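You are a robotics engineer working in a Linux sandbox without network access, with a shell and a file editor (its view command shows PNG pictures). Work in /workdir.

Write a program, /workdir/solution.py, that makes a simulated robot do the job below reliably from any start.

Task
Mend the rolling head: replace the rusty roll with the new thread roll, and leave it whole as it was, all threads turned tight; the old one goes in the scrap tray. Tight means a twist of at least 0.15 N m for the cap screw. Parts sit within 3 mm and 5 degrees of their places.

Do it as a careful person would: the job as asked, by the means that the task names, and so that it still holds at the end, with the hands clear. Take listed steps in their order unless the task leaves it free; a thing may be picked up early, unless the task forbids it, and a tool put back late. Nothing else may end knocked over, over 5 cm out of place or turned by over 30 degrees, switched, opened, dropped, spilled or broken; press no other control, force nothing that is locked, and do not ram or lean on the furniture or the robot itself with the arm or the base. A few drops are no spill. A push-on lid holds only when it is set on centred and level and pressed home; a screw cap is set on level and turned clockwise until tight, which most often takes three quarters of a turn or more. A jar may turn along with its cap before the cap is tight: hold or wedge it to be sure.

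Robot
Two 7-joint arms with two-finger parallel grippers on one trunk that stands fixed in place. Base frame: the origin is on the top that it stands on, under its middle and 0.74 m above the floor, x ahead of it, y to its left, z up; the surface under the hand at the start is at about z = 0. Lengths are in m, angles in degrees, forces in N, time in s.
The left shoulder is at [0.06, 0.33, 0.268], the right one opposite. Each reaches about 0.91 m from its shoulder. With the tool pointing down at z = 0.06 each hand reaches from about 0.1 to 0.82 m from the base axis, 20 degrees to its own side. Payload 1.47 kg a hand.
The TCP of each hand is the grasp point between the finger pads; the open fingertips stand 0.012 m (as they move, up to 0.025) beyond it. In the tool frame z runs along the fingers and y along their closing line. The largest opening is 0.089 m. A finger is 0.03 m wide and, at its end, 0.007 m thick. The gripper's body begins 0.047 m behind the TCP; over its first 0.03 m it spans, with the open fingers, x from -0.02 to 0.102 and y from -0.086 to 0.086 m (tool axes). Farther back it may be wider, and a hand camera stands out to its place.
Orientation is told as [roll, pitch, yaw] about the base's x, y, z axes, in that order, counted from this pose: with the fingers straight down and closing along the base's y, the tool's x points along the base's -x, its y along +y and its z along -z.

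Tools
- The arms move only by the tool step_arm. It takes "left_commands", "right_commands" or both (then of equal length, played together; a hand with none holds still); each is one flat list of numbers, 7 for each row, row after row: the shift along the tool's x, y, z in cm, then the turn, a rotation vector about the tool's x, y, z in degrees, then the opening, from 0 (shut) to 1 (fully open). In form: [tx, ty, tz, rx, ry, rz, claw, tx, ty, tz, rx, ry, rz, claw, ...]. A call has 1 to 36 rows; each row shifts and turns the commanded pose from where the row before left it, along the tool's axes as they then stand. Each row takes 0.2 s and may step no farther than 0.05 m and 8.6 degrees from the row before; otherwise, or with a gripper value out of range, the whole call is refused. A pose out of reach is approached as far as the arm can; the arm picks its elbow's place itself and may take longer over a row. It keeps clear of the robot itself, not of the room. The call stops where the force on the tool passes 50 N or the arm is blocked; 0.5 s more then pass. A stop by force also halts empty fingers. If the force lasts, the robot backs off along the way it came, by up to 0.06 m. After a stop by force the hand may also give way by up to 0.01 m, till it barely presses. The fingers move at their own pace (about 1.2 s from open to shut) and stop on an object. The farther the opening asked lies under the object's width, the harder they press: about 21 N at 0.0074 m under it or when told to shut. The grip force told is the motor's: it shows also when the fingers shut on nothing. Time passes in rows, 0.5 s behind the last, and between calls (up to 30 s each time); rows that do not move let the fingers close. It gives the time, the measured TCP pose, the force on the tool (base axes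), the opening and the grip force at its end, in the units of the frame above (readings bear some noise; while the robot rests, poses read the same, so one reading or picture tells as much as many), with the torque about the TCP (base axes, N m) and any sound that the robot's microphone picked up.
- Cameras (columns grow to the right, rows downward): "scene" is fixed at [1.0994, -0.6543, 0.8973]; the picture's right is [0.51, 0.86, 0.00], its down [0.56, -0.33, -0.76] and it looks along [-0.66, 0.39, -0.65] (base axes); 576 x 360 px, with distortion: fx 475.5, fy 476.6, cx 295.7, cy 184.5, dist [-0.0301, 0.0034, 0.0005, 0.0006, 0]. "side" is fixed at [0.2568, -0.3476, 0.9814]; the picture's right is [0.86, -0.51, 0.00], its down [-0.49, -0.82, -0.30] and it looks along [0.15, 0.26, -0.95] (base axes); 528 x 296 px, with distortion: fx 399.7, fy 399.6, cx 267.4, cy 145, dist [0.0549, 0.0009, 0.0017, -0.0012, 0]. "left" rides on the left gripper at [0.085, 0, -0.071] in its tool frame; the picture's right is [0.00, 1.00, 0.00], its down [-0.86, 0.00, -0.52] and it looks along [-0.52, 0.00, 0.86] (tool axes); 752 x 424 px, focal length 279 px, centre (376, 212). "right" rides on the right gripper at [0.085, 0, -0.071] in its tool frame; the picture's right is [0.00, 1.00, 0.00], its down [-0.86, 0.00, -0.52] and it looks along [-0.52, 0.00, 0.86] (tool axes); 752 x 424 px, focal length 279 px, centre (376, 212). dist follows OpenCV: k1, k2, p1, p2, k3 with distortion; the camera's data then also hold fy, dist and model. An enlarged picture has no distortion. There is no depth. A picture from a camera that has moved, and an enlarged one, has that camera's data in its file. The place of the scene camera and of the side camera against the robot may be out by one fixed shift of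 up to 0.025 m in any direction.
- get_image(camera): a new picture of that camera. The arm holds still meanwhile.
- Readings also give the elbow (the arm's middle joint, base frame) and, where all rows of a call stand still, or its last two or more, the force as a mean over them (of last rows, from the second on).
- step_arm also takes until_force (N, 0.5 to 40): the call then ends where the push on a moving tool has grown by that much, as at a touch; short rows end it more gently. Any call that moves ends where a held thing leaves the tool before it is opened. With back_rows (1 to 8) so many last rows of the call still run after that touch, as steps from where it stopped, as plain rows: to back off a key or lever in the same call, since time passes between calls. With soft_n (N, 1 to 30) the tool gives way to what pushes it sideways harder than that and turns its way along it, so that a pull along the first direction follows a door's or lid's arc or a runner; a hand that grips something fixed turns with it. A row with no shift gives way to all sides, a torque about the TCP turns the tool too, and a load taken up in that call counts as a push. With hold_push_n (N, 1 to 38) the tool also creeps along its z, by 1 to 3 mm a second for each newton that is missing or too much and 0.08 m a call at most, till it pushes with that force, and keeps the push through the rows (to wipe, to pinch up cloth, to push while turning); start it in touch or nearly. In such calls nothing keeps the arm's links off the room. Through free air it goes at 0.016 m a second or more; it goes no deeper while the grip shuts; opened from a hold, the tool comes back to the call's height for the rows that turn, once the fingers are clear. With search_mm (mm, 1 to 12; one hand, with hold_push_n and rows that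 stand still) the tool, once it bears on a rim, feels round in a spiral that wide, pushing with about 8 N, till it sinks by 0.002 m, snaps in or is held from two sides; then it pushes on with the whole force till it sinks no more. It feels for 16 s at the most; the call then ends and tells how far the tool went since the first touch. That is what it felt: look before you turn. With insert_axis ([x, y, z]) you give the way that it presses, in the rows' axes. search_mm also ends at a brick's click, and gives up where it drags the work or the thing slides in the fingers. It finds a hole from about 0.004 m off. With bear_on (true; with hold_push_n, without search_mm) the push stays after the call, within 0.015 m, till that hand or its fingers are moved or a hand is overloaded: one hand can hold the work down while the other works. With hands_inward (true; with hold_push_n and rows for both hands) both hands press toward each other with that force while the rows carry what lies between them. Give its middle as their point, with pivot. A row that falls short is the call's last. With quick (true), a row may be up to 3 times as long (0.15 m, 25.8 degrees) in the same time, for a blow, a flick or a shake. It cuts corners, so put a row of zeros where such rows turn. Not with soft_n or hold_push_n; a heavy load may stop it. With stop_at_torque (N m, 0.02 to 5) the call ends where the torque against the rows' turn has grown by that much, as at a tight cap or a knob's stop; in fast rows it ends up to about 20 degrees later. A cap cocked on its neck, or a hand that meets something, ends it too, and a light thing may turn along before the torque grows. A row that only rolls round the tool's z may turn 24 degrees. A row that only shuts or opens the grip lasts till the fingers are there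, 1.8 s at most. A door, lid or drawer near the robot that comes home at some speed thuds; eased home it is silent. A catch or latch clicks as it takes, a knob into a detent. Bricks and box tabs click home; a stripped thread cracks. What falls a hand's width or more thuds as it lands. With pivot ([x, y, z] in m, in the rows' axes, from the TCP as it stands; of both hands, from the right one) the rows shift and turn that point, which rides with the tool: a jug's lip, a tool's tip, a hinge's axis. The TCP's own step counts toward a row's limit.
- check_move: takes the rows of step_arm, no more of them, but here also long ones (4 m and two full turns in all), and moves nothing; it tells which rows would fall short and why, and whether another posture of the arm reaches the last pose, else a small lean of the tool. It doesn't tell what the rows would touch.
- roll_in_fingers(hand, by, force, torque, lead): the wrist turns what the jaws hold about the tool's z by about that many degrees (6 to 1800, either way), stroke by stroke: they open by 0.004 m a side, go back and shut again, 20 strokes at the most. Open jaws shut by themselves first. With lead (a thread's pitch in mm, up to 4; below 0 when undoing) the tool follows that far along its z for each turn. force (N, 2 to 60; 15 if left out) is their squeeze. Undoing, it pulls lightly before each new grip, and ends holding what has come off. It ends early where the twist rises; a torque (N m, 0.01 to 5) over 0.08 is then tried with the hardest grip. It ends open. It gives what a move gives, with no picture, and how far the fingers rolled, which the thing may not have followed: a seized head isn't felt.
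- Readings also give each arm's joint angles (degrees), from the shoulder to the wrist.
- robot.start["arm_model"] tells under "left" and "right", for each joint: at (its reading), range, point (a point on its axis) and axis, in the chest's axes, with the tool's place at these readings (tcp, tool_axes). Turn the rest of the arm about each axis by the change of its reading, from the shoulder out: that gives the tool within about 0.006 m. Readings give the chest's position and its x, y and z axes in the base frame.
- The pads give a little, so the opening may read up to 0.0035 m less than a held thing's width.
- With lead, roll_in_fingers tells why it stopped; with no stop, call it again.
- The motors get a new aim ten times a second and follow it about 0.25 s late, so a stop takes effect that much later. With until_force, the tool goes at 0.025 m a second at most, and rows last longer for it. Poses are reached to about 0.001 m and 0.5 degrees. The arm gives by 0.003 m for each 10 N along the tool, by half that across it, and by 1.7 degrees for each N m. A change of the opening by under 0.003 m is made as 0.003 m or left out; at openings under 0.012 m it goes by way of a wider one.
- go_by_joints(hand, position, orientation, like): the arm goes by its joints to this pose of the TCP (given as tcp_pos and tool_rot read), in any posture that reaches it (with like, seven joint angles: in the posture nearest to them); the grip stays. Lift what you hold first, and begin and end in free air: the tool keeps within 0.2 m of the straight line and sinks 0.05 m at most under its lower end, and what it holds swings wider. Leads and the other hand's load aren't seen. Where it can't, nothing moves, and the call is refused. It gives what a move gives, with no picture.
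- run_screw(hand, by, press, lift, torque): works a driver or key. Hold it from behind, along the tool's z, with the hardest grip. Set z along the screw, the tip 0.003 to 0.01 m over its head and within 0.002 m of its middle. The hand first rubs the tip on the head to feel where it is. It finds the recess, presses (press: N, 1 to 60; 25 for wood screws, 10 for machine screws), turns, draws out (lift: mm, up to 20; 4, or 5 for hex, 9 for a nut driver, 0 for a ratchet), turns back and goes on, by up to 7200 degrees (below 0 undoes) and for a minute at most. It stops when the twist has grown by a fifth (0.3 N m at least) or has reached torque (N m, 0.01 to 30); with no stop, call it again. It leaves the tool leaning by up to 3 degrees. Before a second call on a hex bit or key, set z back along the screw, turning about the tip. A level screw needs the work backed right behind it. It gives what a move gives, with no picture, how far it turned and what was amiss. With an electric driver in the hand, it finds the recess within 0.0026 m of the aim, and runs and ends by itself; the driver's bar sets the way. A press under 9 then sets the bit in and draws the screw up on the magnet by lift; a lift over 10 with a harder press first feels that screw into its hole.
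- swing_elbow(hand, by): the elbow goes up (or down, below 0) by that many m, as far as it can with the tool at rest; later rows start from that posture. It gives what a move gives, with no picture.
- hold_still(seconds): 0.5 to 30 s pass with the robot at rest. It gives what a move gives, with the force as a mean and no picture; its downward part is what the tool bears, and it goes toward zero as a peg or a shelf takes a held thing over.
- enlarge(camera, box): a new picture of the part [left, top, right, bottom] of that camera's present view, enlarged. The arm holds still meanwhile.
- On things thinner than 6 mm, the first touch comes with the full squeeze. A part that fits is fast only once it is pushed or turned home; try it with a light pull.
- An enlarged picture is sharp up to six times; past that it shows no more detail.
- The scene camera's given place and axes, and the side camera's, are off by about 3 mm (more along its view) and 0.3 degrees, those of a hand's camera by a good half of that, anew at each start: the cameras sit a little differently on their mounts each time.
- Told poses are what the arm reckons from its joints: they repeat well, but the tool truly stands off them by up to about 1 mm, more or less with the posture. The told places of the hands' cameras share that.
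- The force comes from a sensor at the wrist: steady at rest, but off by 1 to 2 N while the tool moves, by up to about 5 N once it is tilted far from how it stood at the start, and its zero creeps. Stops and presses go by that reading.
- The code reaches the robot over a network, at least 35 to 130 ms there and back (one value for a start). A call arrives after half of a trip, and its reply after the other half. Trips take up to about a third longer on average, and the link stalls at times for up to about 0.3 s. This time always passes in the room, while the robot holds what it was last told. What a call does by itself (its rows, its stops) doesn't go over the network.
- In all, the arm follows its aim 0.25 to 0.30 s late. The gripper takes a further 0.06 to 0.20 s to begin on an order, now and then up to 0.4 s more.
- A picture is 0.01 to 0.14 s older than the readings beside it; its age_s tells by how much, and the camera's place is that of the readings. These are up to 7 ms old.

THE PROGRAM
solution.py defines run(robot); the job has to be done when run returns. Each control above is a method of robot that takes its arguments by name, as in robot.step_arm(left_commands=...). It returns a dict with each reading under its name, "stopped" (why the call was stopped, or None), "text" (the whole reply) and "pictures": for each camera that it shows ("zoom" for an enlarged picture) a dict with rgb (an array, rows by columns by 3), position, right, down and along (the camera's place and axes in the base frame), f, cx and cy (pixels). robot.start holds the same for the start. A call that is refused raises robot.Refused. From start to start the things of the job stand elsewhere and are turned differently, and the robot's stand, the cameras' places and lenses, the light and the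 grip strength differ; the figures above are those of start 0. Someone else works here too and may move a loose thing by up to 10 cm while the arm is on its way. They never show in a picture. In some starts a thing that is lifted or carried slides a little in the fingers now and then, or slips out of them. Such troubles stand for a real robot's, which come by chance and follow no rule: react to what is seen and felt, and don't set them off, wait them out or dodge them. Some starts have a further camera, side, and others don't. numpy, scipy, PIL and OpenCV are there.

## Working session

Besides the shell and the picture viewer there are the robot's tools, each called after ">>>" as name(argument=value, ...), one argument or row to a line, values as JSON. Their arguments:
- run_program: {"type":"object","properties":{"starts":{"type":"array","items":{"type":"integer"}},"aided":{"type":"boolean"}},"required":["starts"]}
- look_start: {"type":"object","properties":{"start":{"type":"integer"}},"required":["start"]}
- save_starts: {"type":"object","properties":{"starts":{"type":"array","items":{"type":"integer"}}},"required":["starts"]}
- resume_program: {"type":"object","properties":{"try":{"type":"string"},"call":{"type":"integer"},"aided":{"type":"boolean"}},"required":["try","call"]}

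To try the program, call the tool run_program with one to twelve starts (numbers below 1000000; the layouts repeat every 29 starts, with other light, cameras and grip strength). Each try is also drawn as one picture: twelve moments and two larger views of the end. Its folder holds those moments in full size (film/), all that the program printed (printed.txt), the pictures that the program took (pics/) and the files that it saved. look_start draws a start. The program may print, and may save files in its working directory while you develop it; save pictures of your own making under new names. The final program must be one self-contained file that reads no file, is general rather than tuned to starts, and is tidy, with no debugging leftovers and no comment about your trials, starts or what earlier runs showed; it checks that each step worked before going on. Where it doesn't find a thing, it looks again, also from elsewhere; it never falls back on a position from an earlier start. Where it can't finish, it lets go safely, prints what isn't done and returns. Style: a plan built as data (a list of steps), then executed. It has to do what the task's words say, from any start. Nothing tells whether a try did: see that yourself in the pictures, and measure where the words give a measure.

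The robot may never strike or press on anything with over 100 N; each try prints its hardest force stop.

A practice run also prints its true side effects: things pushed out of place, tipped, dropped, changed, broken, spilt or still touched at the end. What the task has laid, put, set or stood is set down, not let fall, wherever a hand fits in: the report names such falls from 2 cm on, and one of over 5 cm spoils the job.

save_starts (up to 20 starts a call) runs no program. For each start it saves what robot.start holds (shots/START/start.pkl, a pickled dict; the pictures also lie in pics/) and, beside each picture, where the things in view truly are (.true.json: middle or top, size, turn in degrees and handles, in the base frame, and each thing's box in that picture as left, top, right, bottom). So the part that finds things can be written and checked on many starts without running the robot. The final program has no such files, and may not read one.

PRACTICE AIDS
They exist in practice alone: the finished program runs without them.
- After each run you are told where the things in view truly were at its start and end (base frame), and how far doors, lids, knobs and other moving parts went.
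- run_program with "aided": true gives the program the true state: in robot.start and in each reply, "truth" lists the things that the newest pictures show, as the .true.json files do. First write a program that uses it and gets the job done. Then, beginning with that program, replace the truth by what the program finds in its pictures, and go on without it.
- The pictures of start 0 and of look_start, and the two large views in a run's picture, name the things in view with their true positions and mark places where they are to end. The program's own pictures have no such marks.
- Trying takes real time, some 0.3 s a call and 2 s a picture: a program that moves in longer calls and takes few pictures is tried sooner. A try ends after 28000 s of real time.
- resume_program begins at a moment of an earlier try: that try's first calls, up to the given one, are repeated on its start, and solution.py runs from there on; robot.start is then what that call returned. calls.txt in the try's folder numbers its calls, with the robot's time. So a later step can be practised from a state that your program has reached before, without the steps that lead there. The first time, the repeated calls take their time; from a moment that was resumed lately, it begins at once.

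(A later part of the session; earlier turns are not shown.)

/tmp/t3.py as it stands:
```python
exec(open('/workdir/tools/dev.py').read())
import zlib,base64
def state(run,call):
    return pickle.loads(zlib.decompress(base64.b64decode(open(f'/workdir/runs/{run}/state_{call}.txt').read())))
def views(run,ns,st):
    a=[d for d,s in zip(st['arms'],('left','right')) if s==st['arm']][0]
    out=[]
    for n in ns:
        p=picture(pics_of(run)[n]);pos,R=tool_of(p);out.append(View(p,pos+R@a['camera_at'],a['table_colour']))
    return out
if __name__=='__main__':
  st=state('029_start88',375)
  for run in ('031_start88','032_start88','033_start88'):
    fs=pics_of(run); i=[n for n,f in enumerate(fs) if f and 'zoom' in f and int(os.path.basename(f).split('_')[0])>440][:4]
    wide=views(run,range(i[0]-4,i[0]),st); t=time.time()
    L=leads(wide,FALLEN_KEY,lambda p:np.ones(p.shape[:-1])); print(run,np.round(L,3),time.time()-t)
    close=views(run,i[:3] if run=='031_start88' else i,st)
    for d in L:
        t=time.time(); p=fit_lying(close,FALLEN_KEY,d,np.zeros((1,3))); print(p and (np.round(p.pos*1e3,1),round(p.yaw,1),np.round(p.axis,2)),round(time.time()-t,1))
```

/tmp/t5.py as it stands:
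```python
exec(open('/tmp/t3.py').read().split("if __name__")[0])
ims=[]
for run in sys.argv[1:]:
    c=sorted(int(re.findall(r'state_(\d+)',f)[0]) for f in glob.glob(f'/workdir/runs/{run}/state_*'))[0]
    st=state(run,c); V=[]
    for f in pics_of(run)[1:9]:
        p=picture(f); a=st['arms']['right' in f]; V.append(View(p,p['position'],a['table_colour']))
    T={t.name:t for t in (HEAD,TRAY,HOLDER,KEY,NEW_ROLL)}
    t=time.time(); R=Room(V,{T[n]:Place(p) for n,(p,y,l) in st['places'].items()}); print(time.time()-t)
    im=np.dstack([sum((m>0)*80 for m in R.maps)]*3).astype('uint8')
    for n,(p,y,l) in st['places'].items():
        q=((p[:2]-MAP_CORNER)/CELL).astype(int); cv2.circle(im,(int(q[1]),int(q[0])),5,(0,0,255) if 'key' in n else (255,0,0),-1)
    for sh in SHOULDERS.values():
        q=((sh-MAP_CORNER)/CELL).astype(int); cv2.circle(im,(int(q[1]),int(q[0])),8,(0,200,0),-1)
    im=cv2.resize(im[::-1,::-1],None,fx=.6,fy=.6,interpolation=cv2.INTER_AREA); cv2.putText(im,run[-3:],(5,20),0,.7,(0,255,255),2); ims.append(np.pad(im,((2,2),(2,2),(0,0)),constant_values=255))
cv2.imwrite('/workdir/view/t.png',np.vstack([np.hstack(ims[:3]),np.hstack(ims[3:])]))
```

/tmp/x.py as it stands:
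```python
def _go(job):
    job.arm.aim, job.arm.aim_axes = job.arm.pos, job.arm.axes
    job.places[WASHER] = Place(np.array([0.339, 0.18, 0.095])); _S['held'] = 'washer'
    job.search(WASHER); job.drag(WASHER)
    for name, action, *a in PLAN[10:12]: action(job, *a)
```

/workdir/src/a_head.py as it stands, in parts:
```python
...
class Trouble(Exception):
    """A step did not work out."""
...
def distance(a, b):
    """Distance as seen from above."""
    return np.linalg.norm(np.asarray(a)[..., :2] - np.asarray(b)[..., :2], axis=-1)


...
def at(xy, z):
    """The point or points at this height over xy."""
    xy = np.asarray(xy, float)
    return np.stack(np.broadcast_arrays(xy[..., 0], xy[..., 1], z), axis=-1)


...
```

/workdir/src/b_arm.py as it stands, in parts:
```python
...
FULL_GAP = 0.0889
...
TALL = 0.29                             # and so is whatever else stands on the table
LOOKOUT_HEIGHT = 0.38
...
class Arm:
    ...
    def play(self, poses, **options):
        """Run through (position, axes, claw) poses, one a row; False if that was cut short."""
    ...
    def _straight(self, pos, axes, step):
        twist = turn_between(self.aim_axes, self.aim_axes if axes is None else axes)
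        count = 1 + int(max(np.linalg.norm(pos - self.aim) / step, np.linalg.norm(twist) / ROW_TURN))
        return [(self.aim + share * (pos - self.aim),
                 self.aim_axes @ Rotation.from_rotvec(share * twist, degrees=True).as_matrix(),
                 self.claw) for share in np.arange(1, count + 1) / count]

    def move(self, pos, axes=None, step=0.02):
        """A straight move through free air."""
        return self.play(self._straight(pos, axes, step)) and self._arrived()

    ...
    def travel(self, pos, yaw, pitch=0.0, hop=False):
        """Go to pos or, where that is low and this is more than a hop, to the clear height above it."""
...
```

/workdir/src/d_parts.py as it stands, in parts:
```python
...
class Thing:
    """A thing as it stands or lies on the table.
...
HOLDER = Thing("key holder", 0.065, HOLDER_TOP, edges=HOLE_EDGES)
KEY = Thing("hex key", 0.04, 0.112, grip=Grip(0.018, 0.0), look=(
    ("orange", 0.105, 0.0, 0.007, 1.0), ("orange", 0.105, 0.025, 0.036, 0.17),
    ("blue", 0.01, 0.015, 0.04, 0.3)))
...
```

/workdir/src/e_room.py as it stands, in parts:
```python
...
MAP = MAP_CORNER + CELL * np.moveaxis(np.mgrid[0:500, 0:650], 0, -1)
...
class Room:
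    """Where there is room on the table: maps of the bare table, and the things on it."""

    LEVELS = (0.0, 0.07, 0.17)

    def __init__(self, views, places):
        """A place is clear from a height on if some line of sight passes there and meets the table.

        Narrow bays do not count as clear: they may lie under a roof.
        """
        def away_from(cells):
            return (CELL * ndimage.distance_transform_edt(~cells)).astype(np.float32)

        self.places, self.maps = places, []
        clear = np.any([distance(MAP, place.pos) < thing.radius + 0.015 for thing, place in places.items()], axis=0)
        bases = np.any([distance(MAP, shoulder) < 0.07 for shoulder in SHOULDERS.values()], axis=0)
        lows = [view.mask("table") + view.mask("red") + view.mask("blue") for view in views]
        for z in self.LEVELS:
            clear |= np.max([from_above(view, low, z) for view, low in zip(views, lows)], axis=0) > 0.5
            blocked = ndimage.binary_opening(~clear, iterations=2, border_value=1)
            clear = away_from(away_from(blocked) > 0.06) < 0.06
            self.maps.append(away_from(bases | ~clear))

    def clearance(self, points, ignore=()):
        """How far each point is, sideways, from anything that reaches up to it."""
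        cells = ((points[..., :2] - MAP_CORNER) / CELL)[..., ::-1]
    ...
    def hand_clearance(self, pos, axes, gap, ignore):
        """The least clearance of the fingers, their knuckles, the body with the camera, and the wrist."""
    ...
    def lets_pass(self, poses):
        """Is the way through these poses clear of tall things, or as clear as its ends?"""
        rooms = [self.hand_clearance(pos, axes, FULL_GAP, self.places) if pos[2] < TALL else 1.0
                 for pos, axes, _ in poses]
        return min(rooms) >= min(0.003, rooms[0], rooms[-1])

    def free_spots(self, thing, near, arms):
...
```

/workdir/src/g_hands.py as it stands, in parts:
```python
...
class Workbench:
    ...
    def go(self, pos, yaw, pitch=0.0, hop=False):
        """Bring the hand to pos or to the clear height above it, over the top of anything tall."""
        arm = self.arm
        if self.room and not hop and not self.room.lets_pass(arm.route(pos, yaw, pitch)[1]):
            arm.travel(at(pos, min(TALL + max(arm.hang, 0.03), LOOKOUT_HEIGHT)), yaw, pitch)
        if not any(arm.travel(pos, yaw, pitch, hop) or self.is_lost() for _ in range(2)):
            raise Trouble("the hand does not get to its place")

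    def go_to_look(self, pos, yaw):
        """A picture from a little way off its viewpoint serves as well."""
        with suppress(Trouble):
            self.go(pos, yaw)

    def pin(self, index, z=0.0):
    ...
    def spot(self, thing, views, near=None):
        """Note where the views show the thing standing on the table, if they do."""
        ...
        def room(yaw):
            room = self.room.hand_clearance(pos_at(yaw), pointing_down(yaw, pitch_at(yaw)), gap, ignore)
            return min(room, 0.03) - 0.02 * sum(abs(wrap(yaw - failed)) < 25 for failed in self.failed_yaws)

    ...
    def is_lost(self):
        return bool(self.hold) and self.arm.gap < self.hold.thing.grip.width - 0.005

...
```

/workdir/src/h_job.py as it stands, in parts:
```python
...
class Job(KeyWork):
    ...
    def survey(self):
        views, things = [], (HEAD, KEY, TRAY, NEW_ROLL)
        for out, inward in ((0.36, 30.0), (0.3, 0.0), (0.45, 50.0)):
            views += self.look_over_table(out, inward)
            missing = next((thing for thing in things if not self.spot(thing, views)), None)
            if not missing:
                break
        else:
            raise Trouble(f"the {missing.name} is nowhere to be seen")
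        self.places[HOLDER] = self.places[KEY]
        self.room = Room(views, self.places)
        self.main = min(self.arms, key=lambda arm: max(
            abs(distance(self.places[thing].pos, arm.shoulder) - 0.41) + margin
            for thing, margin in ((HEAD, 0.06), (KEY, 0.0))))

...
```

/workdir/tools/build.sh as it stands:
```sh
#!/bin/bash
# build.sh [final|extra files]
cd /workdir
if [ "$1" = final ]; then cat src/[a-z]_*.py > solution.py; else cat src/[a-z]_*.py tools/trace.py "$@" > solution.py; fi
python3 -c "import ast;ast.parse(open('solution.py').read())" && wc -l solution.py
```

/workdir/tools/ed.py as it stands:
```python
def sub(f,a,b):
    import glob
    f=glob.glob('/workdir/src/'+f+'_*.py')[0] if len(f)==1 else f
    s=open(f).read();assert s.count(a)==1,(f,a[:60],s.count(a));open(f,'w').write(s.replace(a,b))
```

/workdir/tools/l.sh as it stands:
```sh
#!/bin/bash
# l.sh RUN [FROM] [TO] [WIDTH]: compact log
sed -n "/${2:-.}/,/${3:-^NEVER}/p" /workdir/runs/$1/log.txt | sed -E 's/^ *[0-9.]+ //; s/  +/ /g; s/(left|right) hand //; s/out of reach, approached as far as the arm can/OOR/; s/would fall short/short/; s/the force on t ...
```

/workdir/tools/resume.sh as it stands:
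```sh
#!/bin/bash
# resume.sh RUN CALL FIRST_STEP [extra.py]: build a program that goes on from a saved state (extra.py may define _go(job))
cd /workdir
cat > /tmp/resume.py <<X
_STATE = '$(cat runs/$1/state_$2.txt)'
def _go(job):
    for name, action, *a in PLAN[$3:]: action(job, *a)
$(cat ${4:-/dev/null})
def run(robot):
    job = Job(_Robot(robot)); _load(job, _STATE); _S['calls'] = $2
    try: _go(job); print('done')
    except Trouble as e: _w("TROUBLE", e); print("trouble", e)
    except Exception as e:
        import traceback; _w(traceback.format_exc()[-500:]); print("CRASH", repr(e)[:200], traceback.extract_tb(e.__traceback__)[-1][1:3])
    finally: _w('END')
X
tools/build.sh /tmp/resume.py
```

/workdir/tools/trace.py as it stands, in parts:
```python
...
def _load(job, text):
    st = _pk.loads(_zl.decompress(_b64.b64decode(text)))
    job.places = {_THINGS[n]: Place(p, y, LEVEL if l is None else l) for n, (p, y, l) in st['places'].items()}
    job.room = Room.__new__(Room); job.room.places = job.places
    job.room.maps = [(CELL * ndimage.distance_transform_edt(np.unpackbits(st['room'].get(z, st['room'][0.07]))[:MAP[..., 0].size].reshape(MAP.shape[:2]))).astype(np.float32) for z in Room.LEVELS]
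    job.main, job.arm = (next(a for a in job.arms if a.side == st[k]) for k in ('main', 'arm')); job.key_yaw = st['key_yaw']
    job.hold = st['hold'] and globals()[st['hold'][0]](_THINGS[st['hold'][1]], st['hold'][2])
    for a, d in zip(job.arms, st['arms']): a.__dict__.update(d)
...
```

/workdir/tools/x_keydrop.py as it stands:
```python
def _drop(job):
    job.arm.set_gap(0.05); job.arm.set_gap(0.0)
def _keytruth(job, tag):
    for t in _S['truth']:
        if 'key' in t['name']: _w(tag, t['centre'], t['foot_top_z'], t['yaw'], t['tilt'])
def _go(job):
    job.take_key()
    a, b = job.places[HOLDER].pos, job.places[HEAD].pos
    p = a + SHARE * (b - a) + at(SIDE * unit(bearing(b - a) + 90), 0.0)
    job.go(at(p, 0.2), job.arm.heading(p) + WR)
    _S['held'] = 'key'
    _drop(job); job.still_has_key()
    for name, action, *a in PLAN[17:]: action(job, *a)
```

```bash
cd /workdir && tools/l.sh 040_start95 . "== put the front" 140| head -70
```

```text
#234 fit_lying (_,_,_),washer,[339.0 180.0 98.0] -> None q0.03 pic3 true [348.0 185.0 70.0] tilt 0 yaw -135.0
#234 examine -> False 
#244 sighting (_,_,_,_),washer -> None pic7
#244 leads (_,_,_,_),washer -> () 
#264 sighting washer -> None pic15
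#264 leads washer -> ([240.0 -504.0 5.0],[254.0 -476.0 5.0],[262.0 -448.0 25.0],[270.0 -420.0 45.0]) 
#270 ! step_arm stopped in row 2 (right hand): the force on the tool passed its limit at 58 N (the readings are from after the stop)
#271 ! step_arm stopped in row 3 (right hand): the force on the tool passed its limit at 53 N (the readings are from after the stop)
#273 ! step_arm stopped in row 4 (right hand): the force on the tool passed its limit at 51 N (the readings are from after the stop)
#274 ! step_arm stopped in row 3 (right hand): the force on the tool passed its limit at 50 N (the readings are from after the stop)
#275 fit_lying (_,_,_),washer,[240.0 -504.0 5.0] -> None q0.00 pic18 true [348.0 185.0 70.0] tilt 0 yaw -135.0
#275 examine -> False 
#279 ! step_arm stopped in row 4 (right hand): the force on the tool passed its limit at 52 N (the readings are from after the stop)
#280 ! step_arm stopped in row 3 (right hand): the force on the tool passed its limit at 60 N (the readings are from after the stop)
#282 ! step_arm stopped in row 4 (right hand): the force on the tool passed its limit at 50 N (the readings are from after the stop)
#283 ! step_arm stopped in row 4 (right hand): the force on the tool passed its limit at 50 N (the readings are from after the stop)
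#284 fit_lying (_,_,_),washer,[254.0 -476.0 5.0] -> None q0.00 pic21 true [348.0 185.0 70.0] tilt 0 yaw -135.0
#284 examine -> False 
#288 ! step_arm stopped in row 6 (right hand): the force on the tool passed its limit at 58 N (the readings are from after the stop)
#289 ! step_arm stopped in row 3 (right hand): the force on the tool passed its limit at 74 N (the readings are from after the stop)
#291 le "solution.py", line 256, in travel
 played = self.play(poses)
 File "solution.py", line 143, in play
 reply = self.robot.step_arm(**self._rows(batch), **options)
 File "solution.py", line 1927, in call
 rep = getattr(s._r, name)(**k)
 ~~~~~~~~~~~~^^
Refused: row 1 steps farther than a row can; nothing moved

#291 END
```

```bash
cd /workdir && cat > /tmp/e.py <<'E'
exec(open('tools/ed.py').read())
sub('e','''    LEVELS = (0.0, 0.07, 0.17)
''','''    LEVELS = (0.0, 0.07, 0.17, TALL)
''')
sub('e','''        Narrow bays do not count as clear: they may lie under a roof.
''','''        Narrow bays do not count as clear: they may lie under a roof.  Above the tallest things all
        is clear but for what lies beyond the table, where walls may stand.
''')
sub('e','for z in self.LEVELS:','for z in self.LEVELS[:-1]:')
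sub('e','''            self.maps.append(away_from(bases | ~clear))
''','''            self.maps.append(away_from(bases | ~clear))
        table = cv2.convexHull(cv2.findNonZero((clear | bases).astype(np.uint8)))
        self.maps.append(away_from(cv2.fillConvexPoly(np.zeros(clear.shape), table, 1) == 0))
''')
sub('e','''        rooms = [self.hand_clearance(pos, axes, FULL_GAP, self.places) if pos[2] < TALL else 1.0
                 for pos, axes, _ in poses]
        return min(rooms) >= min(0.003, rooms[0], rooms[-1])
''','''        rooms = [self.hand_clearance(pos, axes, FULL_GAP, self.places) for pos, axes, _ in poses]
        return min(rooms) >= min(0.003, rooms[0], rooms[-1])

    def off_walls(self, pos):
        """The nearest point to pos at which the hand can turn all round without meeting a wall."""
        if self.clearance(at(pos, TALL), self.places) > 0.14:
            return pos
        inner = MAP[self.maps[-1] > 0.14]
        return at(inner[distance(inner, pos).argmin()], pos[2])
''')
sub('g','''            arm.travel(at(pos, min(TALL + max(arm.hang, 0.03), LOOKOUT_HEIGHT)), yaw, pitch)
        if not any(arm.travel(pos, yaw, pitch, hop) or self.is_lost() for _ in range(2)):
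            raise Trouble("the hand does not get to its place")
''','''            high = min(TALL + max(arm.hang, 0.03), LOOKOUT_HEIGHT)
            arm.move(at(arm.aim, max(high, arm.aim[2])), step=0.03)
            arm.move(self.room.off_walls(arm.aim), step=0.03)
            arm.travel(self.room.off_walls(at(pos, high)), yaw, pitch)
        went = arm.travel(pos, yaw, pitch, hop) or arm.cramped and arm.travel(pos, yaw, pitch, hop)
        if not (went or self.is_lost()):
            raise Trouble("the hand does not get to its place")
''')
sub('g','''        with suppress(Trouble):
            self.go(pos, yaw)
''','''        with suppress(Trouble):
            self.go(self.room.off_walls(pos) if self.room else pos, yaw)
''')
sub('b','''        played = self.play(poses)
''','''        played = self.play(self._straight(*poses[0][:2], 0.045) + poses[1:])
''')
sub('tools/trace.py',"st['room'].get(z, st['room'][0.07])","st['room'].get(z, st['room'][0.07] if z < 0.2 else np.packbits(cv2.fillConvexPoly(np.zeros(MAP.shape[:2]), cv2.convexHull(cv2.findNonZero(np.unpackbits(st['room'][0.0])[:MAP[..., 0].size].reshape(MAP.shape[:2]))), 1) > 0))")
E
python3 /tmp/e.py; sed -i 's/sum((m>0)\*80 for m in R.maps)/sum((m>0)*50 for m in R.maps)+40*(R.maps[-1]>0.14)/' /tmp/t5.py; python3 /tmp/t5.py 037_start{203,205,207,211,212,224}
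```

```text
1.038900375366211
0.8978512287139893
1.043591022491455
0.8621225357055664
1.0128962993621826
1.1159508228302002
```

View /workdir/view/t.png

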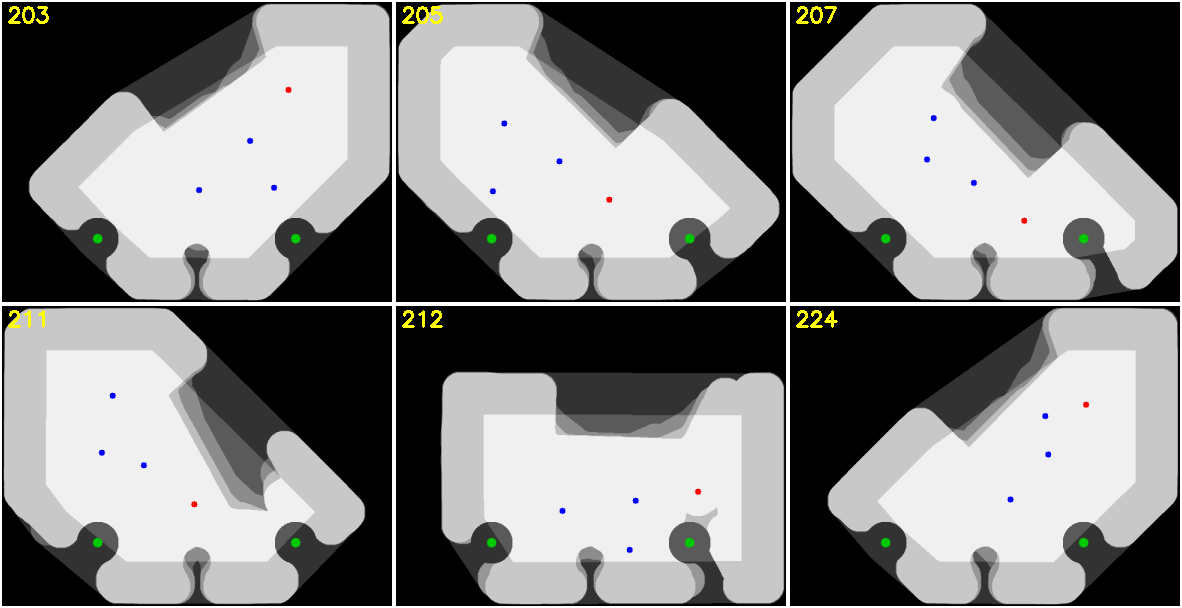

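```bash
cd /workdir && cat > /tmp/e.py <<'E'
exec(open('tools/ed.py').read())
sub('h','''            missing = next((thing for thing in things if not self.spot(thing, views)), None)
            if not missing:
                break
        else:
            raise Trouble(f"the {missing.name} is nowhere to be seen")
        self.places[HOLDER] = self.places[KEY]
        self.room = Room(views, self.places)
''','''            missing = next((thing for thing in things if not self.spot(thing, views)), None)
            self.room = Room(views, self.places)
            if not missing:
                break
        else:
            raise Trouble(f"the {missing.name} is nowhere to be seen")
        self.places[HOLDER] = self.places[KEY]
''')
sub('e','''        clear = np.any([distance(MAP, place.pos) < thing.radius + 0.015 for thing, place in places.items()], axis=0)
''','''        clear = np.zeros(MAP.shape[:2], bool)
        for thing, place in places.items():
            clear |= distance(MAP, place.pos) < thing.radius + 0.015
''')
sub('d','KEY = Thing("hex key", 0.04,','KEY = Thing("hex key", 0.045,')
E
python3 /tmp/e.py; grep -n "== tighten cap screw 1" runs/037_start{205,207,212,203}/log.txt;  (echo "SHARE, SIDE, WR = 0.4, -0.06, 200"; cat tools/x_keydrop.py) > /tmp/x.py; c=$(grep "== tighten cap screw 1" runs/037_start207/log.txt | sed -E 's/.*#([0-9]+).*/\1/'); tools/resume.sh 037_start207 $c 15 /tmp/x.py
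```

```text
runs/037_start205/log.txt:310: 921.5 #387  == tighten cap screw 1
runs/037_start207/log.txt:302: 954.2 #384  == tighten cap screw 1
runs/037_start203/log.txt:297: 903.2 #377  == tighten cap screw 1
2067 solution.py
```

>>> resume_program(
  try="037_start207",
  call=384,
  aided=true,
)

```text
start 207: the program ran to its end; ended at 1027 s after 48 calls; force stops 0; side effects: none; picture: runs/041_start207/film.png
truly, at the start (base frame, m): thread roll middle [0.326, 0.192, 0.013], turned 141.0 degrees; bronze thrust washer middle [0.226, 0.057, 0.073], turned -135.0 degrees; thread roll middle [0.239, 0.005, 0.057], turned -135.0 degrees; bronze thrust washer middle [0.239, 0.005, 0.073], turned -135.0 degrees; thread roll middle [0.277, 0.043, 0.057], turned -135.0 degrees; bronze thrust washer middle [0.277, 0.043, 0.073], turned -135.0 degrees; front plate middle [0.242, 0.041, 0.089], turned -135.0 degrees; cap screw middle [0.226, 0.057, 0.082], turned -135.0 degrees; cap screw middle [0.239, 0.005, 0.082], turned -135.0 degrees; cap screw middle [0.277, 0.043, 0.082], turned -135.0 degrees; rusty roll middle [0.226, 0.057, 0.057], turned -135.0 degrees; scrap tray top [0.466, 0.162, 0.004], turned -135.0 degrees; leaflet middle [0.481, -0.07, 0.133], turned -136.0 degrees; scrap tray middle [0.466, 0.162, 0.015], turned -135.0 degrees; tee handled hex key middle [0.124, -0.131, 0.058], turned -135.0 degrees
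truly, at the end (base frame, m): thread roll middle [0.226, 0.057, 0.057], turned 78.0 degrees; bronze thrust washer middle [0.226, 0.057, 0.073], turned -135.0 degrees; thread roll middle [0.239, 0.005, 0.057], turned -135.0 degrees; bronze thrust washer middle [0.239, 0.005, 0.073], turned -135.0 degrees; thread roll middle [0.277, 0.043, 0.057], turned -135.0 degrees; front plate middle [0.242, 0.04, 0.089], turned -135.0 degrees; cap screw middle [0.226, 0.057, 0.082], turned -119.0 degrees; cap screw middle [0.239, 0.005, 0.082], turned -113.0 degrees; cap screw middle [0.277, 0.043, 0.082], turned -120.0 degrees; rusty roll middle [0.468, 0.164, 0.017], turned -135.0 degrees; scrap tray top [0.466, 0.162, 0.004], turned -135.0 degrees
trouble the fallen hex key is out of reach
```

```bash
cd /workdir && tools/l.sh 041_start207 restore_key NEVER 130 | grep -v -E "press|check_move" | head -70
```

```text
#403 > restore_key 
#412 leads (_,_,_,_),fallen_hex_key -> ([144.0 -232.0 5.0],[102.0 -270.0 5.0],[122.0 -250.0 25.0],[440.0 140.0 75.0]) 
#414 ! step_arm OOR:  meet the other arm; short by 0.034 m and 1.0 degrees)
#416 ! step_arm OOR:  meet the other arm; short by 0.035 m and 0.0 degrees)
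#422 fit_lying (_,_,_),fallen_hex_key,[144.0 -232.0 5.0] -> P([122.5 -251.0 0.0],135.3) q0.98 pic10 true [154.0 -283.0 0.0] tilt 9
#422 > lay_key_anew 
#432 TROUBLE the fallen hex key is out of reach
#432 END
```

```bash
cd /workdir && tools/build.sh
```

```text
2043 solution.py
```

>>> run_program(
  starts=[230,231,233,234,235,237,238,239,241,242,243,245],
  aided=true,
)

```text
start 230: the program ran to its end; ended at 1040 s after 459 calls; force stops 0; side effects: none; picture: runs/042_start230/film.png
truly, at the start (base frame, m): thread roll middle [0.41, -0.051, 0.013], turned 6.0 degrees; bronze thrust washer middle [0.367, -0.199, 0.073], turned -45.0 degrees; thread roll middle [0.419, -0.185, 0.057], turned -45.0 degrees; bronze thrust washer middle [0.419, -0.185, 0.073], turned -45.0 degrees; thread roll middle [0.381, -0.147, 0.057], turned -45.0 degrees; bronze thrust washer middle [0.381, -0.147, 0.073], turned -45.0 degrees; front plate middle [0.383, -0.182, 0.089], turned -45.0 degrees; cap screw middle [0.367, -0.199, 0.082], turned -45.0 degrees; cap screw middle [0.419, -0.185, 0.082], turned -45.0 degrees; cap screw middle [0.381, -0.147, 0.082], turned -45.0 degrees; rusty roll middle [0.367, -0.199, 0.057], turned -45.0 degrees; scrap tray top [0.234, -0.07, 0.004], turned -68.0 degrees; leaflet middle [0.59, 0.039, 0.133], turned -43.0 degrees; tee handled hex key middle [0.555, -0.301, 0.058], turned -45.0 degrees; scrap tray middle [0.234, -0.07, 0.015], turned -68.0 degrees
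truly, at the end (base frame, m): thread roll middle [0.367, -0.199, 0.057], turned -2.0 degrees; bronze thrust washer middle [0.367, -0.199, 0.073], turned -45.0 degrees; thread roll middle [0.419, -0.185, 0.057], turned -45.0 degrees; bronze thrust washer middle [0.419, -0.185, 0.073], turned -45.0 degrees; thread roll middle [0.381, -0.147, 0.057], turned -45.0 degrees; bronze thrust washer middle [0.381, -0.147, 0.073], turned -45.0 degrees; front plate middle [0.384, -0.182, 0.089], turned -45.0 degrees; cap screw middle [0.367, -0.199, 0.082], turned -12.0 degrees; cap screw middle [0.419, -0.185, 0.082], turned -11.0 degrees; cap screw middle [0.381, -0.147, 0.082], turned -10.0 degrees; rusty roll middle [0.235, -0.069, 0.017], turned 112.0 degrees; scrap tray top [0.234, -0.07, 0.004], turned -68.0 degrees
The rolling head is mended.

start 231: the program ran to its end; ended at 1095 s after 491 calls; force stops 0; side effects: none; picture: runs/042_start231/film.png
truly, at the start (base frame, m): thread roll middle [0.326, 0.288, 0.013], turned 2.0 degrees; bronze thrust washer middle [0.226, 0.057, 0.073], turned -135.0 degrees; thread roll middle [0.239, 0.005, 0.057], turned -135.0 degrees; bronze thrust washer middle [0.239, 0.005, 0.073], turned -135.0 degrees; thread roll middle [0.277, 0.043, 0.057], turned -135.0 degrees; bronze thrust washer middle [0.277, 0.043, 0.073], turned -135.0 degrees; front plate middle [0.242, 0.041, 0.089], turned -135.0 degrees; cap screw middle [0.226, 0.057, 0.082], turned -135.0 degrees; cap screw middle [0.239, 0.005, 0.082], turned -135.0 degrees; cap screw middle [0.277, 0.043, 0.082], turned -135.0 degrees; rusty roll middle [0.226, 0.057, 0.057], turned -135.0 degrees; scrap tray top [0.458, 0.182, 0.004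], turned 7.0 degrees; leaflet middle [0.549, -0.072, 0.133], turned -136.0 degrees; tee handled hex key middle [0.124, -0.131, 0.058], turned -135.0 degrees; scrap tray middle [0.458, 0.182, 0.015], turned 7.0 degrees
truly, at the end (base frame, m): thread roll middle [0.225, 0.058, 0.057], turned -34.0 degrees; bronze thrust washer middle [0.225, 0.058, 0.073], turned -118.0 degrees; thread roll middle [0.239, 0.005, 0.057], turned -135.0 degrees; bronze thrust washer middle [0.239, 0.005, 0.073], turned -135.0 degrees; thread roll middle [0.277, 0.043, 0.057], turned -135.0 degrees; bronze thrust washer middle [0.277, 0.043, 0.073], turned -135.0 degrees; front plate middle [0.242, 0.041, 0.089], turned -135.0 degrees; cap screw middle [0.226, 0.057, 0.082], turned -133.0 degrees; cap screw middle [0.239, 0.005, 0.082], turned -107.0 degrees; cap screw middle [0.277, 0.043, 0.082], turned -113.0 degrees; rusty roll middle [0.459, 0.183, 0.017], turned -176.0 degrees; scrap tray top [0.458, 0.182, 0.004], turned 7.0 degrees
The rolling head is mended.

start 233: the program ran to its end; ended at 1053 s after 456 calls; force stops 0; side effects: none; picture: runs/042_start233/film.png
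truly, at the start (base frame, m): thread roll middle [0.284, -0.291, 0.013], turned 11.0 degrees; bronze thrust washer middle [0.367, -0.199, 0.073], turned -45.0 degrees; thread roll middle [0.419, -0.185, 0.057], turned -45.0 degrees; bronze thrust washer middle [0.419, -0.185, 0.073], turned -45.0 degrees; thread roll middle [0.381, -0.147, 0.057], turned -45.0 degrees; bronze thrust washer middle [0.381, -0.147, 0.073], turned -45.0 degrees; front plate middle [0.383, -0.182, 0.089], turned -45.0 degrees; cap screw middle [0.367, -0.199, 0.082], turned -45.0 degrees; cap screw middle [0.419, -0.185, 0.082], turned -45.0 degrees; cap screw middle [0.381, -0.147, 0.082], turned -45.0 degrees; rusty roll middle [0.367, -0.199, 0.057], turned -45.0 degrees; scrap tray top [0.275, -0.078, 0.004], turned -145.0 degrees; leaflet middle [0.567, 0.018, 0.133], turned -47.0 degrees; tee handled hex key middle [0.555, -0.301, 0.058], turned -45.0 degrees; scrap tray middle [0.275, -0.078, 0.015], turned -145.0 degrees
truly, at the end (base frame, m): thread roll middle [0.367, -0.199, 0.057], turned -174.0 degrees; thread roll middle [0.419, -0.185, 0.057], turned -45.0 degrees; bronze thrust washer middle [0.419, -0.185, 0.073], turned -45.0 degrees; thread roll middle [0.381, -0.147, 0.057], turned -45.0 degrees; bronze thrust washer middle [0.381, -0.147, 0.073], turned -45.0 degrees; front plate middle [0.383, -0.182, 0.089], turned -45.0 degrees; cap screw middle [0.367, -0.199, 0.082], turned -13.0 degrees; cap screw middle [0.419, -0.185, 0.082], turned -12.0 degrees; cap screw middle [0.381, -0.147, 0.082], turned -14.0 degrees; rusty roll middle [0.276, -0.076, 0.017], turned 38.0 degrees; scrap tray top [0.275, -0.078, 0.004], turned -145.0 degrees
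The rolling head is mended.

start 234: the program ran to its end; ended at 1113 s after 499 calls; force stops 0; side effects: none; picture: runs/042_start234/film.png
truly, at the start (base frame, m): thread roll middle [0.217, 0.326, 0.013], turned -120.0 degrees; bronze thrust washer middle [0.296, 0.128, 0.073], turned -135.0 degrees; thread roll middle [0.31, 0.076, 0.057], turned -135.0 degrees; bronze thrust washer middle [0.31, 0.076, 0.073], turned -135.0 degrees; thread roll middle [0.348, 0.114, 0.057], turned -135.0 degrees; bronze thrust washer middle [0.348, 0.114, 0.073], turned -135.0 degrees; front plate middle [0.313, 0.111, 0.089], turned -135.0 degrees; cap screw middle [0.296, 0.128, 0.082], turned -135.0 degrees; cap screw middle [0.31, 0.076, 0.082], turned -135.0 degrees; cap screw middle [0.348, 0.114, 0.082], turned -135.0 degrees; rusty roll middle [0.296, 0.128, 0.057], turned -135.0 degrees; scrap tray top [0.443, 0.287, 0.004], turned -162.0 degrees; tee handled hex key middle [0.194, -0.06, 0.058], turned -135.0 degrees; leaflet middle [0.574, 0.0, 0.133], turned -135.0 degrees; scrap tray middle [0.443, 0.287, 0.015], turned -162.0 degrees
truly, at the end (base frame, m): thread roll middle [0.296, 0.128, 0.057], turned -163.0 degrees; bronze thrust washer middle [0.296, 0.128, 0.073], turned -135.0 degrees; thread roll middle [0.31, 0.076, 0.057], turned -135.0 degrees; bronze thrust washer middle [0.31, 0.076, 0.073], turned -135.0 degrees; thread roll middle [0.348, 0.114, 0.057], turned -135.0 degrees; bronze thrust washer middle [0.348, 0.114, 0.073], turned -135.0 degrees; front plate middle [0.313, 0.112, 0.089], turned -135.0 degrees; cap screw middle [0.296, 0.128, 0.082], turned -100.0 degrees; cap screw middle [0.31, 0.076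, 0.082], turned -100.0 degrees; cap screw middle [0.348, 0.114, 0.082], turned -89.0 degrees; rusty roll middle [0.445, 0.287, 0.017], turned 18.0 degrees; scrap tray top [0.443, 0.287, 0.004], turned -162.0 degrees
The rolling head is mended.

start 235: the program ran to its end; ended at 1099 s after 469 calls; force stops 0; side effects: none; picture: runs/042_start235/film.png
truly, at the start (base frame, m): thread roll middle [0.157, -0.138, 0.013], turned -20.0 degrees; bronze thrust washer middle [0.367, -0.199, 0.073], turned -45.0 degrees; thread roll middle [0.419, -0.185, 0.057], turned -45.0 degrees; bronze thrust washer middle [0.419, -0.185, 0.073], turned -45.0 degrees; thread roll middle [0.381, -0.147, 0.057], turned -45.0 degrees; bronze thrust washer middle [0.381, -0.147, 0.073], turned -45.0 degrees; front plate middle [0.383, -0.182, 0.089], turned -45.0 degrees; cap screw middle [0.367, -0.199, 0.082], turned -45.0 degrees; cap screw middle [0.419, -0.185, 0.082], turned -45.0 degrees; cap screw middle [0.381, -0.147, 0.082], turned -45.0 degrees; rusty roll middle [0.367, -0.199, 0.057], turned -45.0 degrees; scrap tray top [0.242, 0.012, 0.004], turned 136.0 degrees; tee handled hex key middle [0.555, -0.301, 0.058], turned -45.0 degrees; scrap tray middle [0.242, 0.012, 0.015], turned 136.0 degrees; leaflet middle [0.592, -0.047, 0.133], turned -51.0 degrees
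truly, at the end (base frame, m): thread roll middle [0.367, -0.199, 0.057], turned -38.0 degrees; bronze thrust washer middle [0.367, -0.199, 0.073], turned 39.0 degrees; thread roll middle [0.419, -0.185, 0.057], turned -45.0 degrees; bronze thrust washer middle [0.419, -0.185, 0.073], turned -45.0 degrees; thread roll middle [0.381, -0.147, 0.057], turned -45.0 degrees; bronze thrust washer middle [0.381, -0.147, 0.073], turned -45.0 degrees; front plate middle [0.384, -0.182, 0.089], turned -45.0 degrees; cap screw middle [0.367, -0.199, 0.082], turned -2.0 degrees; cap screw middle [0.419, -0.185, 0.082], turned -6.0 degrees; cap screw middle [0.381, -0.147, 0.082], turned -12.0 degrees; rusty roll middle [0.242, 0.014, 0.017], turned -45.0 degrees; scrap tray top [0.242, 0.012, 0.004], turned 136.0 degrees
The rolling head is mended.

start 237: the program ran to its end; ended at 979 s after 441 calls; force stops 0; side effects: none; picture: runs/042_start237/film.png
truly, at the start (base frame, m): thread roll middle [0.179, -0.081, 0.013], turned -135.0 degrees; bronze thrust washer middle [0.367, -0.199, 0.073], turned -45.0 degrees; thread roll middle [0.419, -0.185, 0.057], turned -45.0 degrees; bronze thrust washer middle [0.419, -0.185, 0.073], turned -45.0 degrees; thread roll middle [0.381, -0.147, 0.057], turned -45.0 degrees; bronze thrust washer middle [0.381, -0.147, 0.073], turned -45.0 degrees; front plate middle [0.383, -0.182, 0.089], turned -45.0 degrees; cap screw middle [0.367, -0.199, 0.082], turned -45.0 degrees; cap screw middle [0.419, -0.185, 0.082], turned -45.0 degrees; cap screw middle [0.381, -0.147, 0.082], turned -45.0 degrees; rusty roll middle [0.367, -0.199, 0.057], turned -45.0 degrees; scrap tray top [0.299, -0.028, 0.004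], turned -72.0 degrees; leaflet middle [0.573, 0.063, 0.133], turned -49.0 degrees; tee handled hex key middle [0.555, -0.301, 0.058], turned -45.0 degrees; scrap tray middle [0.299, -0.028, 0.015], turned -72.0 degrees
truly, at the end (base frame, m): thread roll middle [0.367, -0.199, 0.057], turned -124.0 degrees; thread roll middle [0.419, -0.185, 0.057], turned -45.0 degrees; bronze thrust washer middle [0.419, -0.185, 0.073], turned -45.0 degrees; thread roll middle [0.381, -0.147, 0.057], turned -45.0 degrees; bronze thrust washer middle [0.381, -0.147, 0.073], turned -45.0 degrees; front plate middle [0.383, -0.182, 0.089], turned -45.0 degrees; cap screw middle [0.367, -0.199, 0.082], turned -21.0 degrees; cap screw middle [0.419, -0.185, 0.082], turned -33.0 degrees; cap screw middle [0.381, -0.147, 0.082], turned -30.0 degrees; rusty roll middle [0.299, -0.026, 0.017], turned -71.0 degrees; scrap tray top [0.299, -0.028, 0.004], turned -72.0 degrees
The rolling head is mended.

start 238: the program ran to its end; ended at 1000 s after 454 calls; force stops 0; side effects: none; picture: runs/042_start238/film.png
truly, at the start (base frame, m): thread roll middle [0.425, 0.211, 0.013], turned -44.0 degrees; bronze thrust washer middle [0.296, 0.128, 0.073], turned -135.0 degrees; thread roll middle [0.31, 0.076, 0.057], turned -135.0 degrees; thread roll middle [0.348, 0.114, 0.057], turned -135.0 degrees; bronze thrust washer middle [0.348, 0.114, 0.073], turned -135.0 degrees; front plate middle [0.313, 0.111, 0.089], turned -135.0 degrees; cap screw middle [0.296, 0.128, 0.082], turned -135.0 degrees; cap screw middle [0.31, 0.076, 0.082], turned -135.0 degrees; cap screw middle [0.348, 0.114, 0.082], turned -135.0 degrees; rusty roll middle [0.296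, 0.128, 0.057], turned -135.0 degrees; scrap tray top [0.315, 0.326, 0.004], turned 34.0 degrees; leaflet middle [0.594, -0.046, 0.133], turned -137.0 degrees; scrap tray middle [0.315, 0.326, 0.015], turned 34.0 degrees; tee handled hex key middle [0.194, -0.06, 0.058], turned -135.0 degrees
truly, at the end (base frame, m): thread roll middle [0.296, 0.128, 0.057], turned -116.0 degrees; bronze thrust washer middle [0.296, 0.128, 0.073], turned -135.0 degrees; thread roll middle [0.31, 0.076, 0.057], turned -135.0 degrees; bronze thrust washer middle [0.31, 0.076, 0.073], turned -135.0 degrees; thread roll middle [0.348, 0.114, 0.057], turned -135.0 degrees; bronze thrust washer middle [0.348, 0.114, 0.073], turned -135.0 degrees; front plate middle [0.313, 0.111, 0.089], turned -135.0 degrees; cap screw middle [0.296, 0.128, 0.082], turned -105.0 degrees; cap screw middle [0.31, 0.076, 0.082], turned -136.0 degrees; cap screw middle [0.348, 0.114, 0.082], turned -110.0 degrees; rusty roll middle [0.315, 0.327, 0.017], turned 34.0 degrees; scrap tray top [0.315, 0.326, 0.004], turned 34.0 degrees
The rolling head is mended.

start 239: the program ran to its end; ended at 1083 s after 477 calls; force stops 0; side effects: none; picture: runs/042_start239/film.png
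truly, at the start (base frame, m): thread roll middle [0.174, -0.228, 0.013], turned 150.0 degrees; bronze thrust washer middle [0.367, -0.199, 0.073], turned -45.0 degrees; thread roll middle [0.419, -0.185, 0.057], turned -45.0 degrees; bronze thrust washer middle [0.419, -0.185, 0.073], turned -45.0 degrees; thread roll middle [0.381, -0.147, 0.057], turned -45.0 degrees; bronze thrust washer middle [0.381, -0.147, 0.073], turned -45.0 degrees; front plate middle [0.383, -0.182, 0.089], turned -45.0 degrees; cap screw middle [0.367, -0.199, 0.082], turned -45.0 degrees; cap screw middle [0.419, -0.185, 0.082], turned -45.0 degrees; cap screw middle [0.381, -0.147, 0.082], turned -45.0 degrees; rusty roll middle [0.367, -0.199, 0.057], turned -45.0 degrees; scrap tray top [0.264, -0.035, 0.004], turned -173.0 degrees; leaflet middle [0.561, 0.011, 0.133], turned -50.0 degrees; tee handled hex key middle [0.555, -0.301, 0.058], turned -45.0 degrees; scrap tray middle [0.264, -0.035, 0.015], turned -173.0 degrees
truly, at the end (base frame, m): thread roll middle [0.367, -0.199, 0.057], turned 139.0 degrees; bronze thrust washer middle [0.367, -0.199, 0.073], turned -45.0 degrees; thread roll middle [0.419, -0.185, 0.057], turned -45.0 degrees; bronze thrust washer middle [0.419, -0.185, 0.073], turned -45.0 degrees; thread roll middle [0.381, -0.147, 0.057], turned -45.0 degrees; bronze thrust washer middle [0.381, -0.147, 0.073], turned -45.0 degrees; front plate middle [0.383, -0.182, 0.089], turned -45.0 degrees; cap screw middle [0.367, -0.199, 0.082], turned -5.0 degrees; cap screw middle [0.419, -0.185, 0.082], turned -8.0 degrees; cap screw middle [0.381, -0.147, 0.082], turned -7.0 degrees; rusty roll middle [0.265, -0.034, 0.017], turned 7.0 degrees; scrap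 tray top [0.264, -0.035, 0.004], turned -173.0 degrees
The rolling head is mended.

start 241: the program ran to its end; ended at 609 s after 312 calls; force stops 0; side effects: none; picture: runs/042_start241/film.png
truly, at the start (base frame, m): thread roll middle [0.036, -0.128, 0.013], turned -88.0 degrees; thread roll middle [0.215, -0.177, 0.057], turned -90.0 degrees; thread roll middle [0.215, -0.123, 0.057], turned -90.0 degrees; bronze thrust washer middle [0.215, -0.123, 0.073], turned -90.0 degrees; front plate middle [0.192, -0.15, 0.089], turned -90.0 degrees; cap screw middle [0.169, -0.15, 0.082], turned -90.0 degrees; cap screw middle [0.216, -0.177, 0.082], turned -90.0 degrees; cap screw middle [0.215, -0.123, 0.082], turned -90.0 degrees; rusty roll middle [0.169, -0.15, 0.057], turned -90.0 degrees; scrap tray top [0.169, 0.093, 0.004], turned -58.0 degrees; leaflet middle [0.508, -0.097, 0.133], turned -92.0 degrees; tee handled hex key middle [0.23, -0.355, 0.058], turned -90.0 degrees; scrap tray middle [0.169, 0.093, 0.015], turned -58.0 degrees
truly, at the end (base frame, m): thread roll middle [0.275, -0.019, 0.013], turned 155.0 degrees; bronze thrust washer middle [0.123, -0.034, 0.003], turned -177.0 degrees; thread roll middle [0.215, -0.177, 0.057], turned -90.0 degrees; thread roll middle [0.215, -0.123, 0.057], turned -90.0 degrees; bronze thrust washer middle [0.215, -0.123, 0.073], turned -90.0 degrees; front plate middle [0.229, -0.143, 0.089], turned -149.0 degrees; cap screw middle [0.216, -0.123, 0.089], turned -94.0 degrees; cap screw middle [0.216, -0.177, 0.089], turned -89.0 degrees; cap screw middle [0.262, -0.15, 0.075], turned -96.0 degrees; rusty roll middle [0.17, 0.094, 0.017], turned -59.0 degrees; scrap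 tray top [0.169, 0.093, 0.004], turned -58.0 degrees
Stopped: the new roll does not go onto its seat.  Not done: put the new roll on; put the washer on; put the front plate on; spin cap screw 1 in; spin cap screw 2 in; spin cap screw 3 in; tighten cap screw 1; tighten cap screw 2; tighten cap screw 3; put the hex key back; inspect the head; draw the hand back.

start 242: the program ran to its end; ended at 1064 s after 460 calls; force stops 0; side effects: none; picture: runs/042_start242/film.png
truly, at the start (base frame, m): thread roll middle [0.333, 0.257, 0.013], turned 72.0 degrees; bronze thrust washer middle [0.296, 0.128, 0.073], turned -135.0 degrees; thread roll middle [0.31, 0.076, 0.057], turned -135.0 degrees; bronze thrust washer middle [0.31, 0.076, 0.073], turned -135.0 degrees; thread roll middle [0.348, 0.114, 0.057], turned -135.0 degrees; bronze thrust washer middle [0.348, 0.114, 0.073], turned -135.0 degrees; front plate middle [0.313, 0.111, 0.089], turned -135.0 degrees; cap screw middle [0.296, 0.128, 0.082], turned -135.0 degrees; cap screw middle [0.31, 0.076, 0.082], turned -135.0 degrees; cap screw middle [0.348, 0.114, 0.082], turned -135.0 degrees; rusty roll middle [0.296, 0.128, 0.057], turned -135.0 degrees; scrap tray top [0.49, 0.226, 0.004], turned -131.0 degrees; leaflet middle [0.57, -0.031, 0.133], turned -137.0 degrees; tee handled hex key middle [0.194, -0.06, 0.058], turned -135.0 degrees; scrap tray middle [0.49, 0.226, 0.015], turned -131.0 degrees
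truly, at the end (base frame, m): thread roll middle [0.296, 0.128, 0.057], turned -51.0 degrees; bronze thrust washer middle [0.296, 0.128, 0.073], turned -135.0 degrees; thread roll middle [0.31, 0.076, 0.057], turned -135.0 degrees; bronze thrust washer middle [0.31, 0.076, 0.073], turned -135.0 degrees; thread roll middle [0.348, 0.114, 0.057], turned -135.0 degrees; bronze thrust washer middle [0.348, 0.114, 0.073], turned -135.0 degrees; front plate middle [0.313, 0.111, 0.089], turned -135.0 degrees; cap screw middle [0.296, 0.128, 0.082], turned -110.0 degrees; cap screw middle [0.31, 0.076, 0.082], turned -103.0 degrees; cap screw middle [0.348, 0.114, 0.082], turned -109.0 degrees; rusty roll middle [0.49, 0.227, 0.017], turned -130.0 degrees; scrap tray top [0.49, 0.226, 0.004], turned -131.0 degrees
The rolling head is mended.

start 243: the program ran to its end; ended at 1053 s after 460 calls; force stops 0; side effects: none; picture: runs/042_start243/film.png
truly, at the start (base frame, m): thread roll middle [0.259, 0.359, 0.013], turned -29.0 degrees; bronze thrust washer middle [0.296, 0.128, 0.073], turned -135.0 degrees; thread roll middle [0.31, 0.076, 0.057], turned -135.0 degrees; bronze thrust washer middle [0.31, 0.076, 0.073], turned -135.0 degrees; thread roll middle [0.348, 0.114, 0.057], turned -135.0 degrees; bronze thrust washer middle [0.348, 0.114, 0.073], turned -135.0 degrees; front plate middle [0.313, 0.111, 0.089], turned -135.0 degrees; cap screw middle [0.296, 0.128, 0.082], turned -135.0 degrees; cap screw middle [0.31, 0.076, 0.082], turned -135.0 degrees; cap screw middle [0.348, 0.114, 0.082], turned -135.0 degrees; rusty roll middle [0.296, 0.128, 0.057], turned -135.0 degrees; scrap tray top [0.391, 0.276, 0.004],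 turned -122.0 degrees; leaflet middle [0.517, -0.121, 0.133], turned -132.0 degrees; tee handled hex key middle [0.194, -0.06, 0.058], turned -135.0 degrees; scrap tray middle [0.391, 0.276, 0.015], turned -122.0 degrees
truly, at the end (base frame, m): thread roll middle [0.296, 0.128, 0.057], turned -82.0 degrees; bronze thrust washer middle [0.296, 0.128, 0.073], turned -135.0 degrees; thread roll middle [0.31, 0.076, 0.057], turned -135.0 degrees; bronze thrust washer middle [0.31, 0.076, 0.073], turned -135.0 degrees; thread roll middle [0.348, 0.114, 0.057], turned -135.0 degrees; bronze thrust washer middle [0.348, 0.114, 0.073], turned -135.0 degrees; front plate middle [0.313, 0.112, 0.089], turned -135.0 degrees; cap screw middle [0.296, 0.128, 0.082], turned -106.0 degrees; cap screw middle [0.31, 0.076, 0.082], turned -118.0 degrees; cap screw middle [0.348, 0.114, 0.082], turned -107.0 degrees; rusty roll middle [0.391, 0.278, 0.017], turned -122.0 degrees; scrap tray top [0.391, 0.276, 0.004], turned -122.0 degrees
The rolling head is mended.

start 245: the program ran to its end; ended at 1047 s after 460 calls; force stops 0; side effects: none; picture: runs/042_start245/film.png
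truly, at the start (base frame, m): thread roll middle [0.284, 0.214, 0.013], turned -166.0 degrees; bronze thrust washer middle [0.226, 0.057, 0.073], turned -135.0 degrees; thread roll middle [0.239, 0.005, 0.057], turned -135.0 degrees; thread roll middle [0.277, 0.043, 0.057], turned -135.0 degrees; bronze thrust washer middle [0.277, 0.043, 0.073], turned -135.0 degrees; front plate middle [0.242, 0.041, 0.089], turned -135.0 degrees; cap screw middle [0.226, 0.057, 0.082], turned -135.0 degrees; cap screw middle [0.239, 0.005, 0.082], turned -135.0 degrees; cap screw middle [0.277, 0.043, 0.082], turned -135.0 degrees; rusty roll middle [0.226, 0.057, 0.057], turned -135.0 degrees; scrap tray top [0.388, 0.155, 0.004], turned 138.0 degrees; leaflet middle [0.521, -0.067, 0.133], turned -143.0 degrees; tee handled hex key middle [0.124, -0.131, 0.058], turned -135.0 degrees; scrap tray middle [0.388, 0.155, 0.015], turned 138.0 degrees
truly, at the end (base frame, m): thread roll middle [0.225, 0.057, 0.057], turned 161.0 degrees; bronze thrust washer middle [0.225, 0.057, 0.073], turned -135.0 degrees; thread roll middle [0.239, 0.005, 0.057], turned -135.0 degrees; bronze thrust washer middle [0.239, 0.005, 0.073], turned -135.0 degrees; thread roll middle [0.277, 0.043, 0.057], turned -135.0 degrees; bronze thrust washer middle [0.277, 0.043, 0.073], turned -135.0 degrees; front plate middle [0.242, 0.04, 0.089], turned -135.0 degrees; cap screw middle [0.226, 0.057, 0.082], turned -109.0 degrees; cap screw middle [0.239, 0.005, 0.082], turned -119.0 degrees; cap screw middle [0.277, 0.043, 0.082], turned -104.0 degrees; rusty roll middle [0.389, 0.154, 0.017], turned -41.0 degrees; scrap tray top [0.388, 0.155, 0.004], turned 138.0 degrees
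The rolling head is mended.
```

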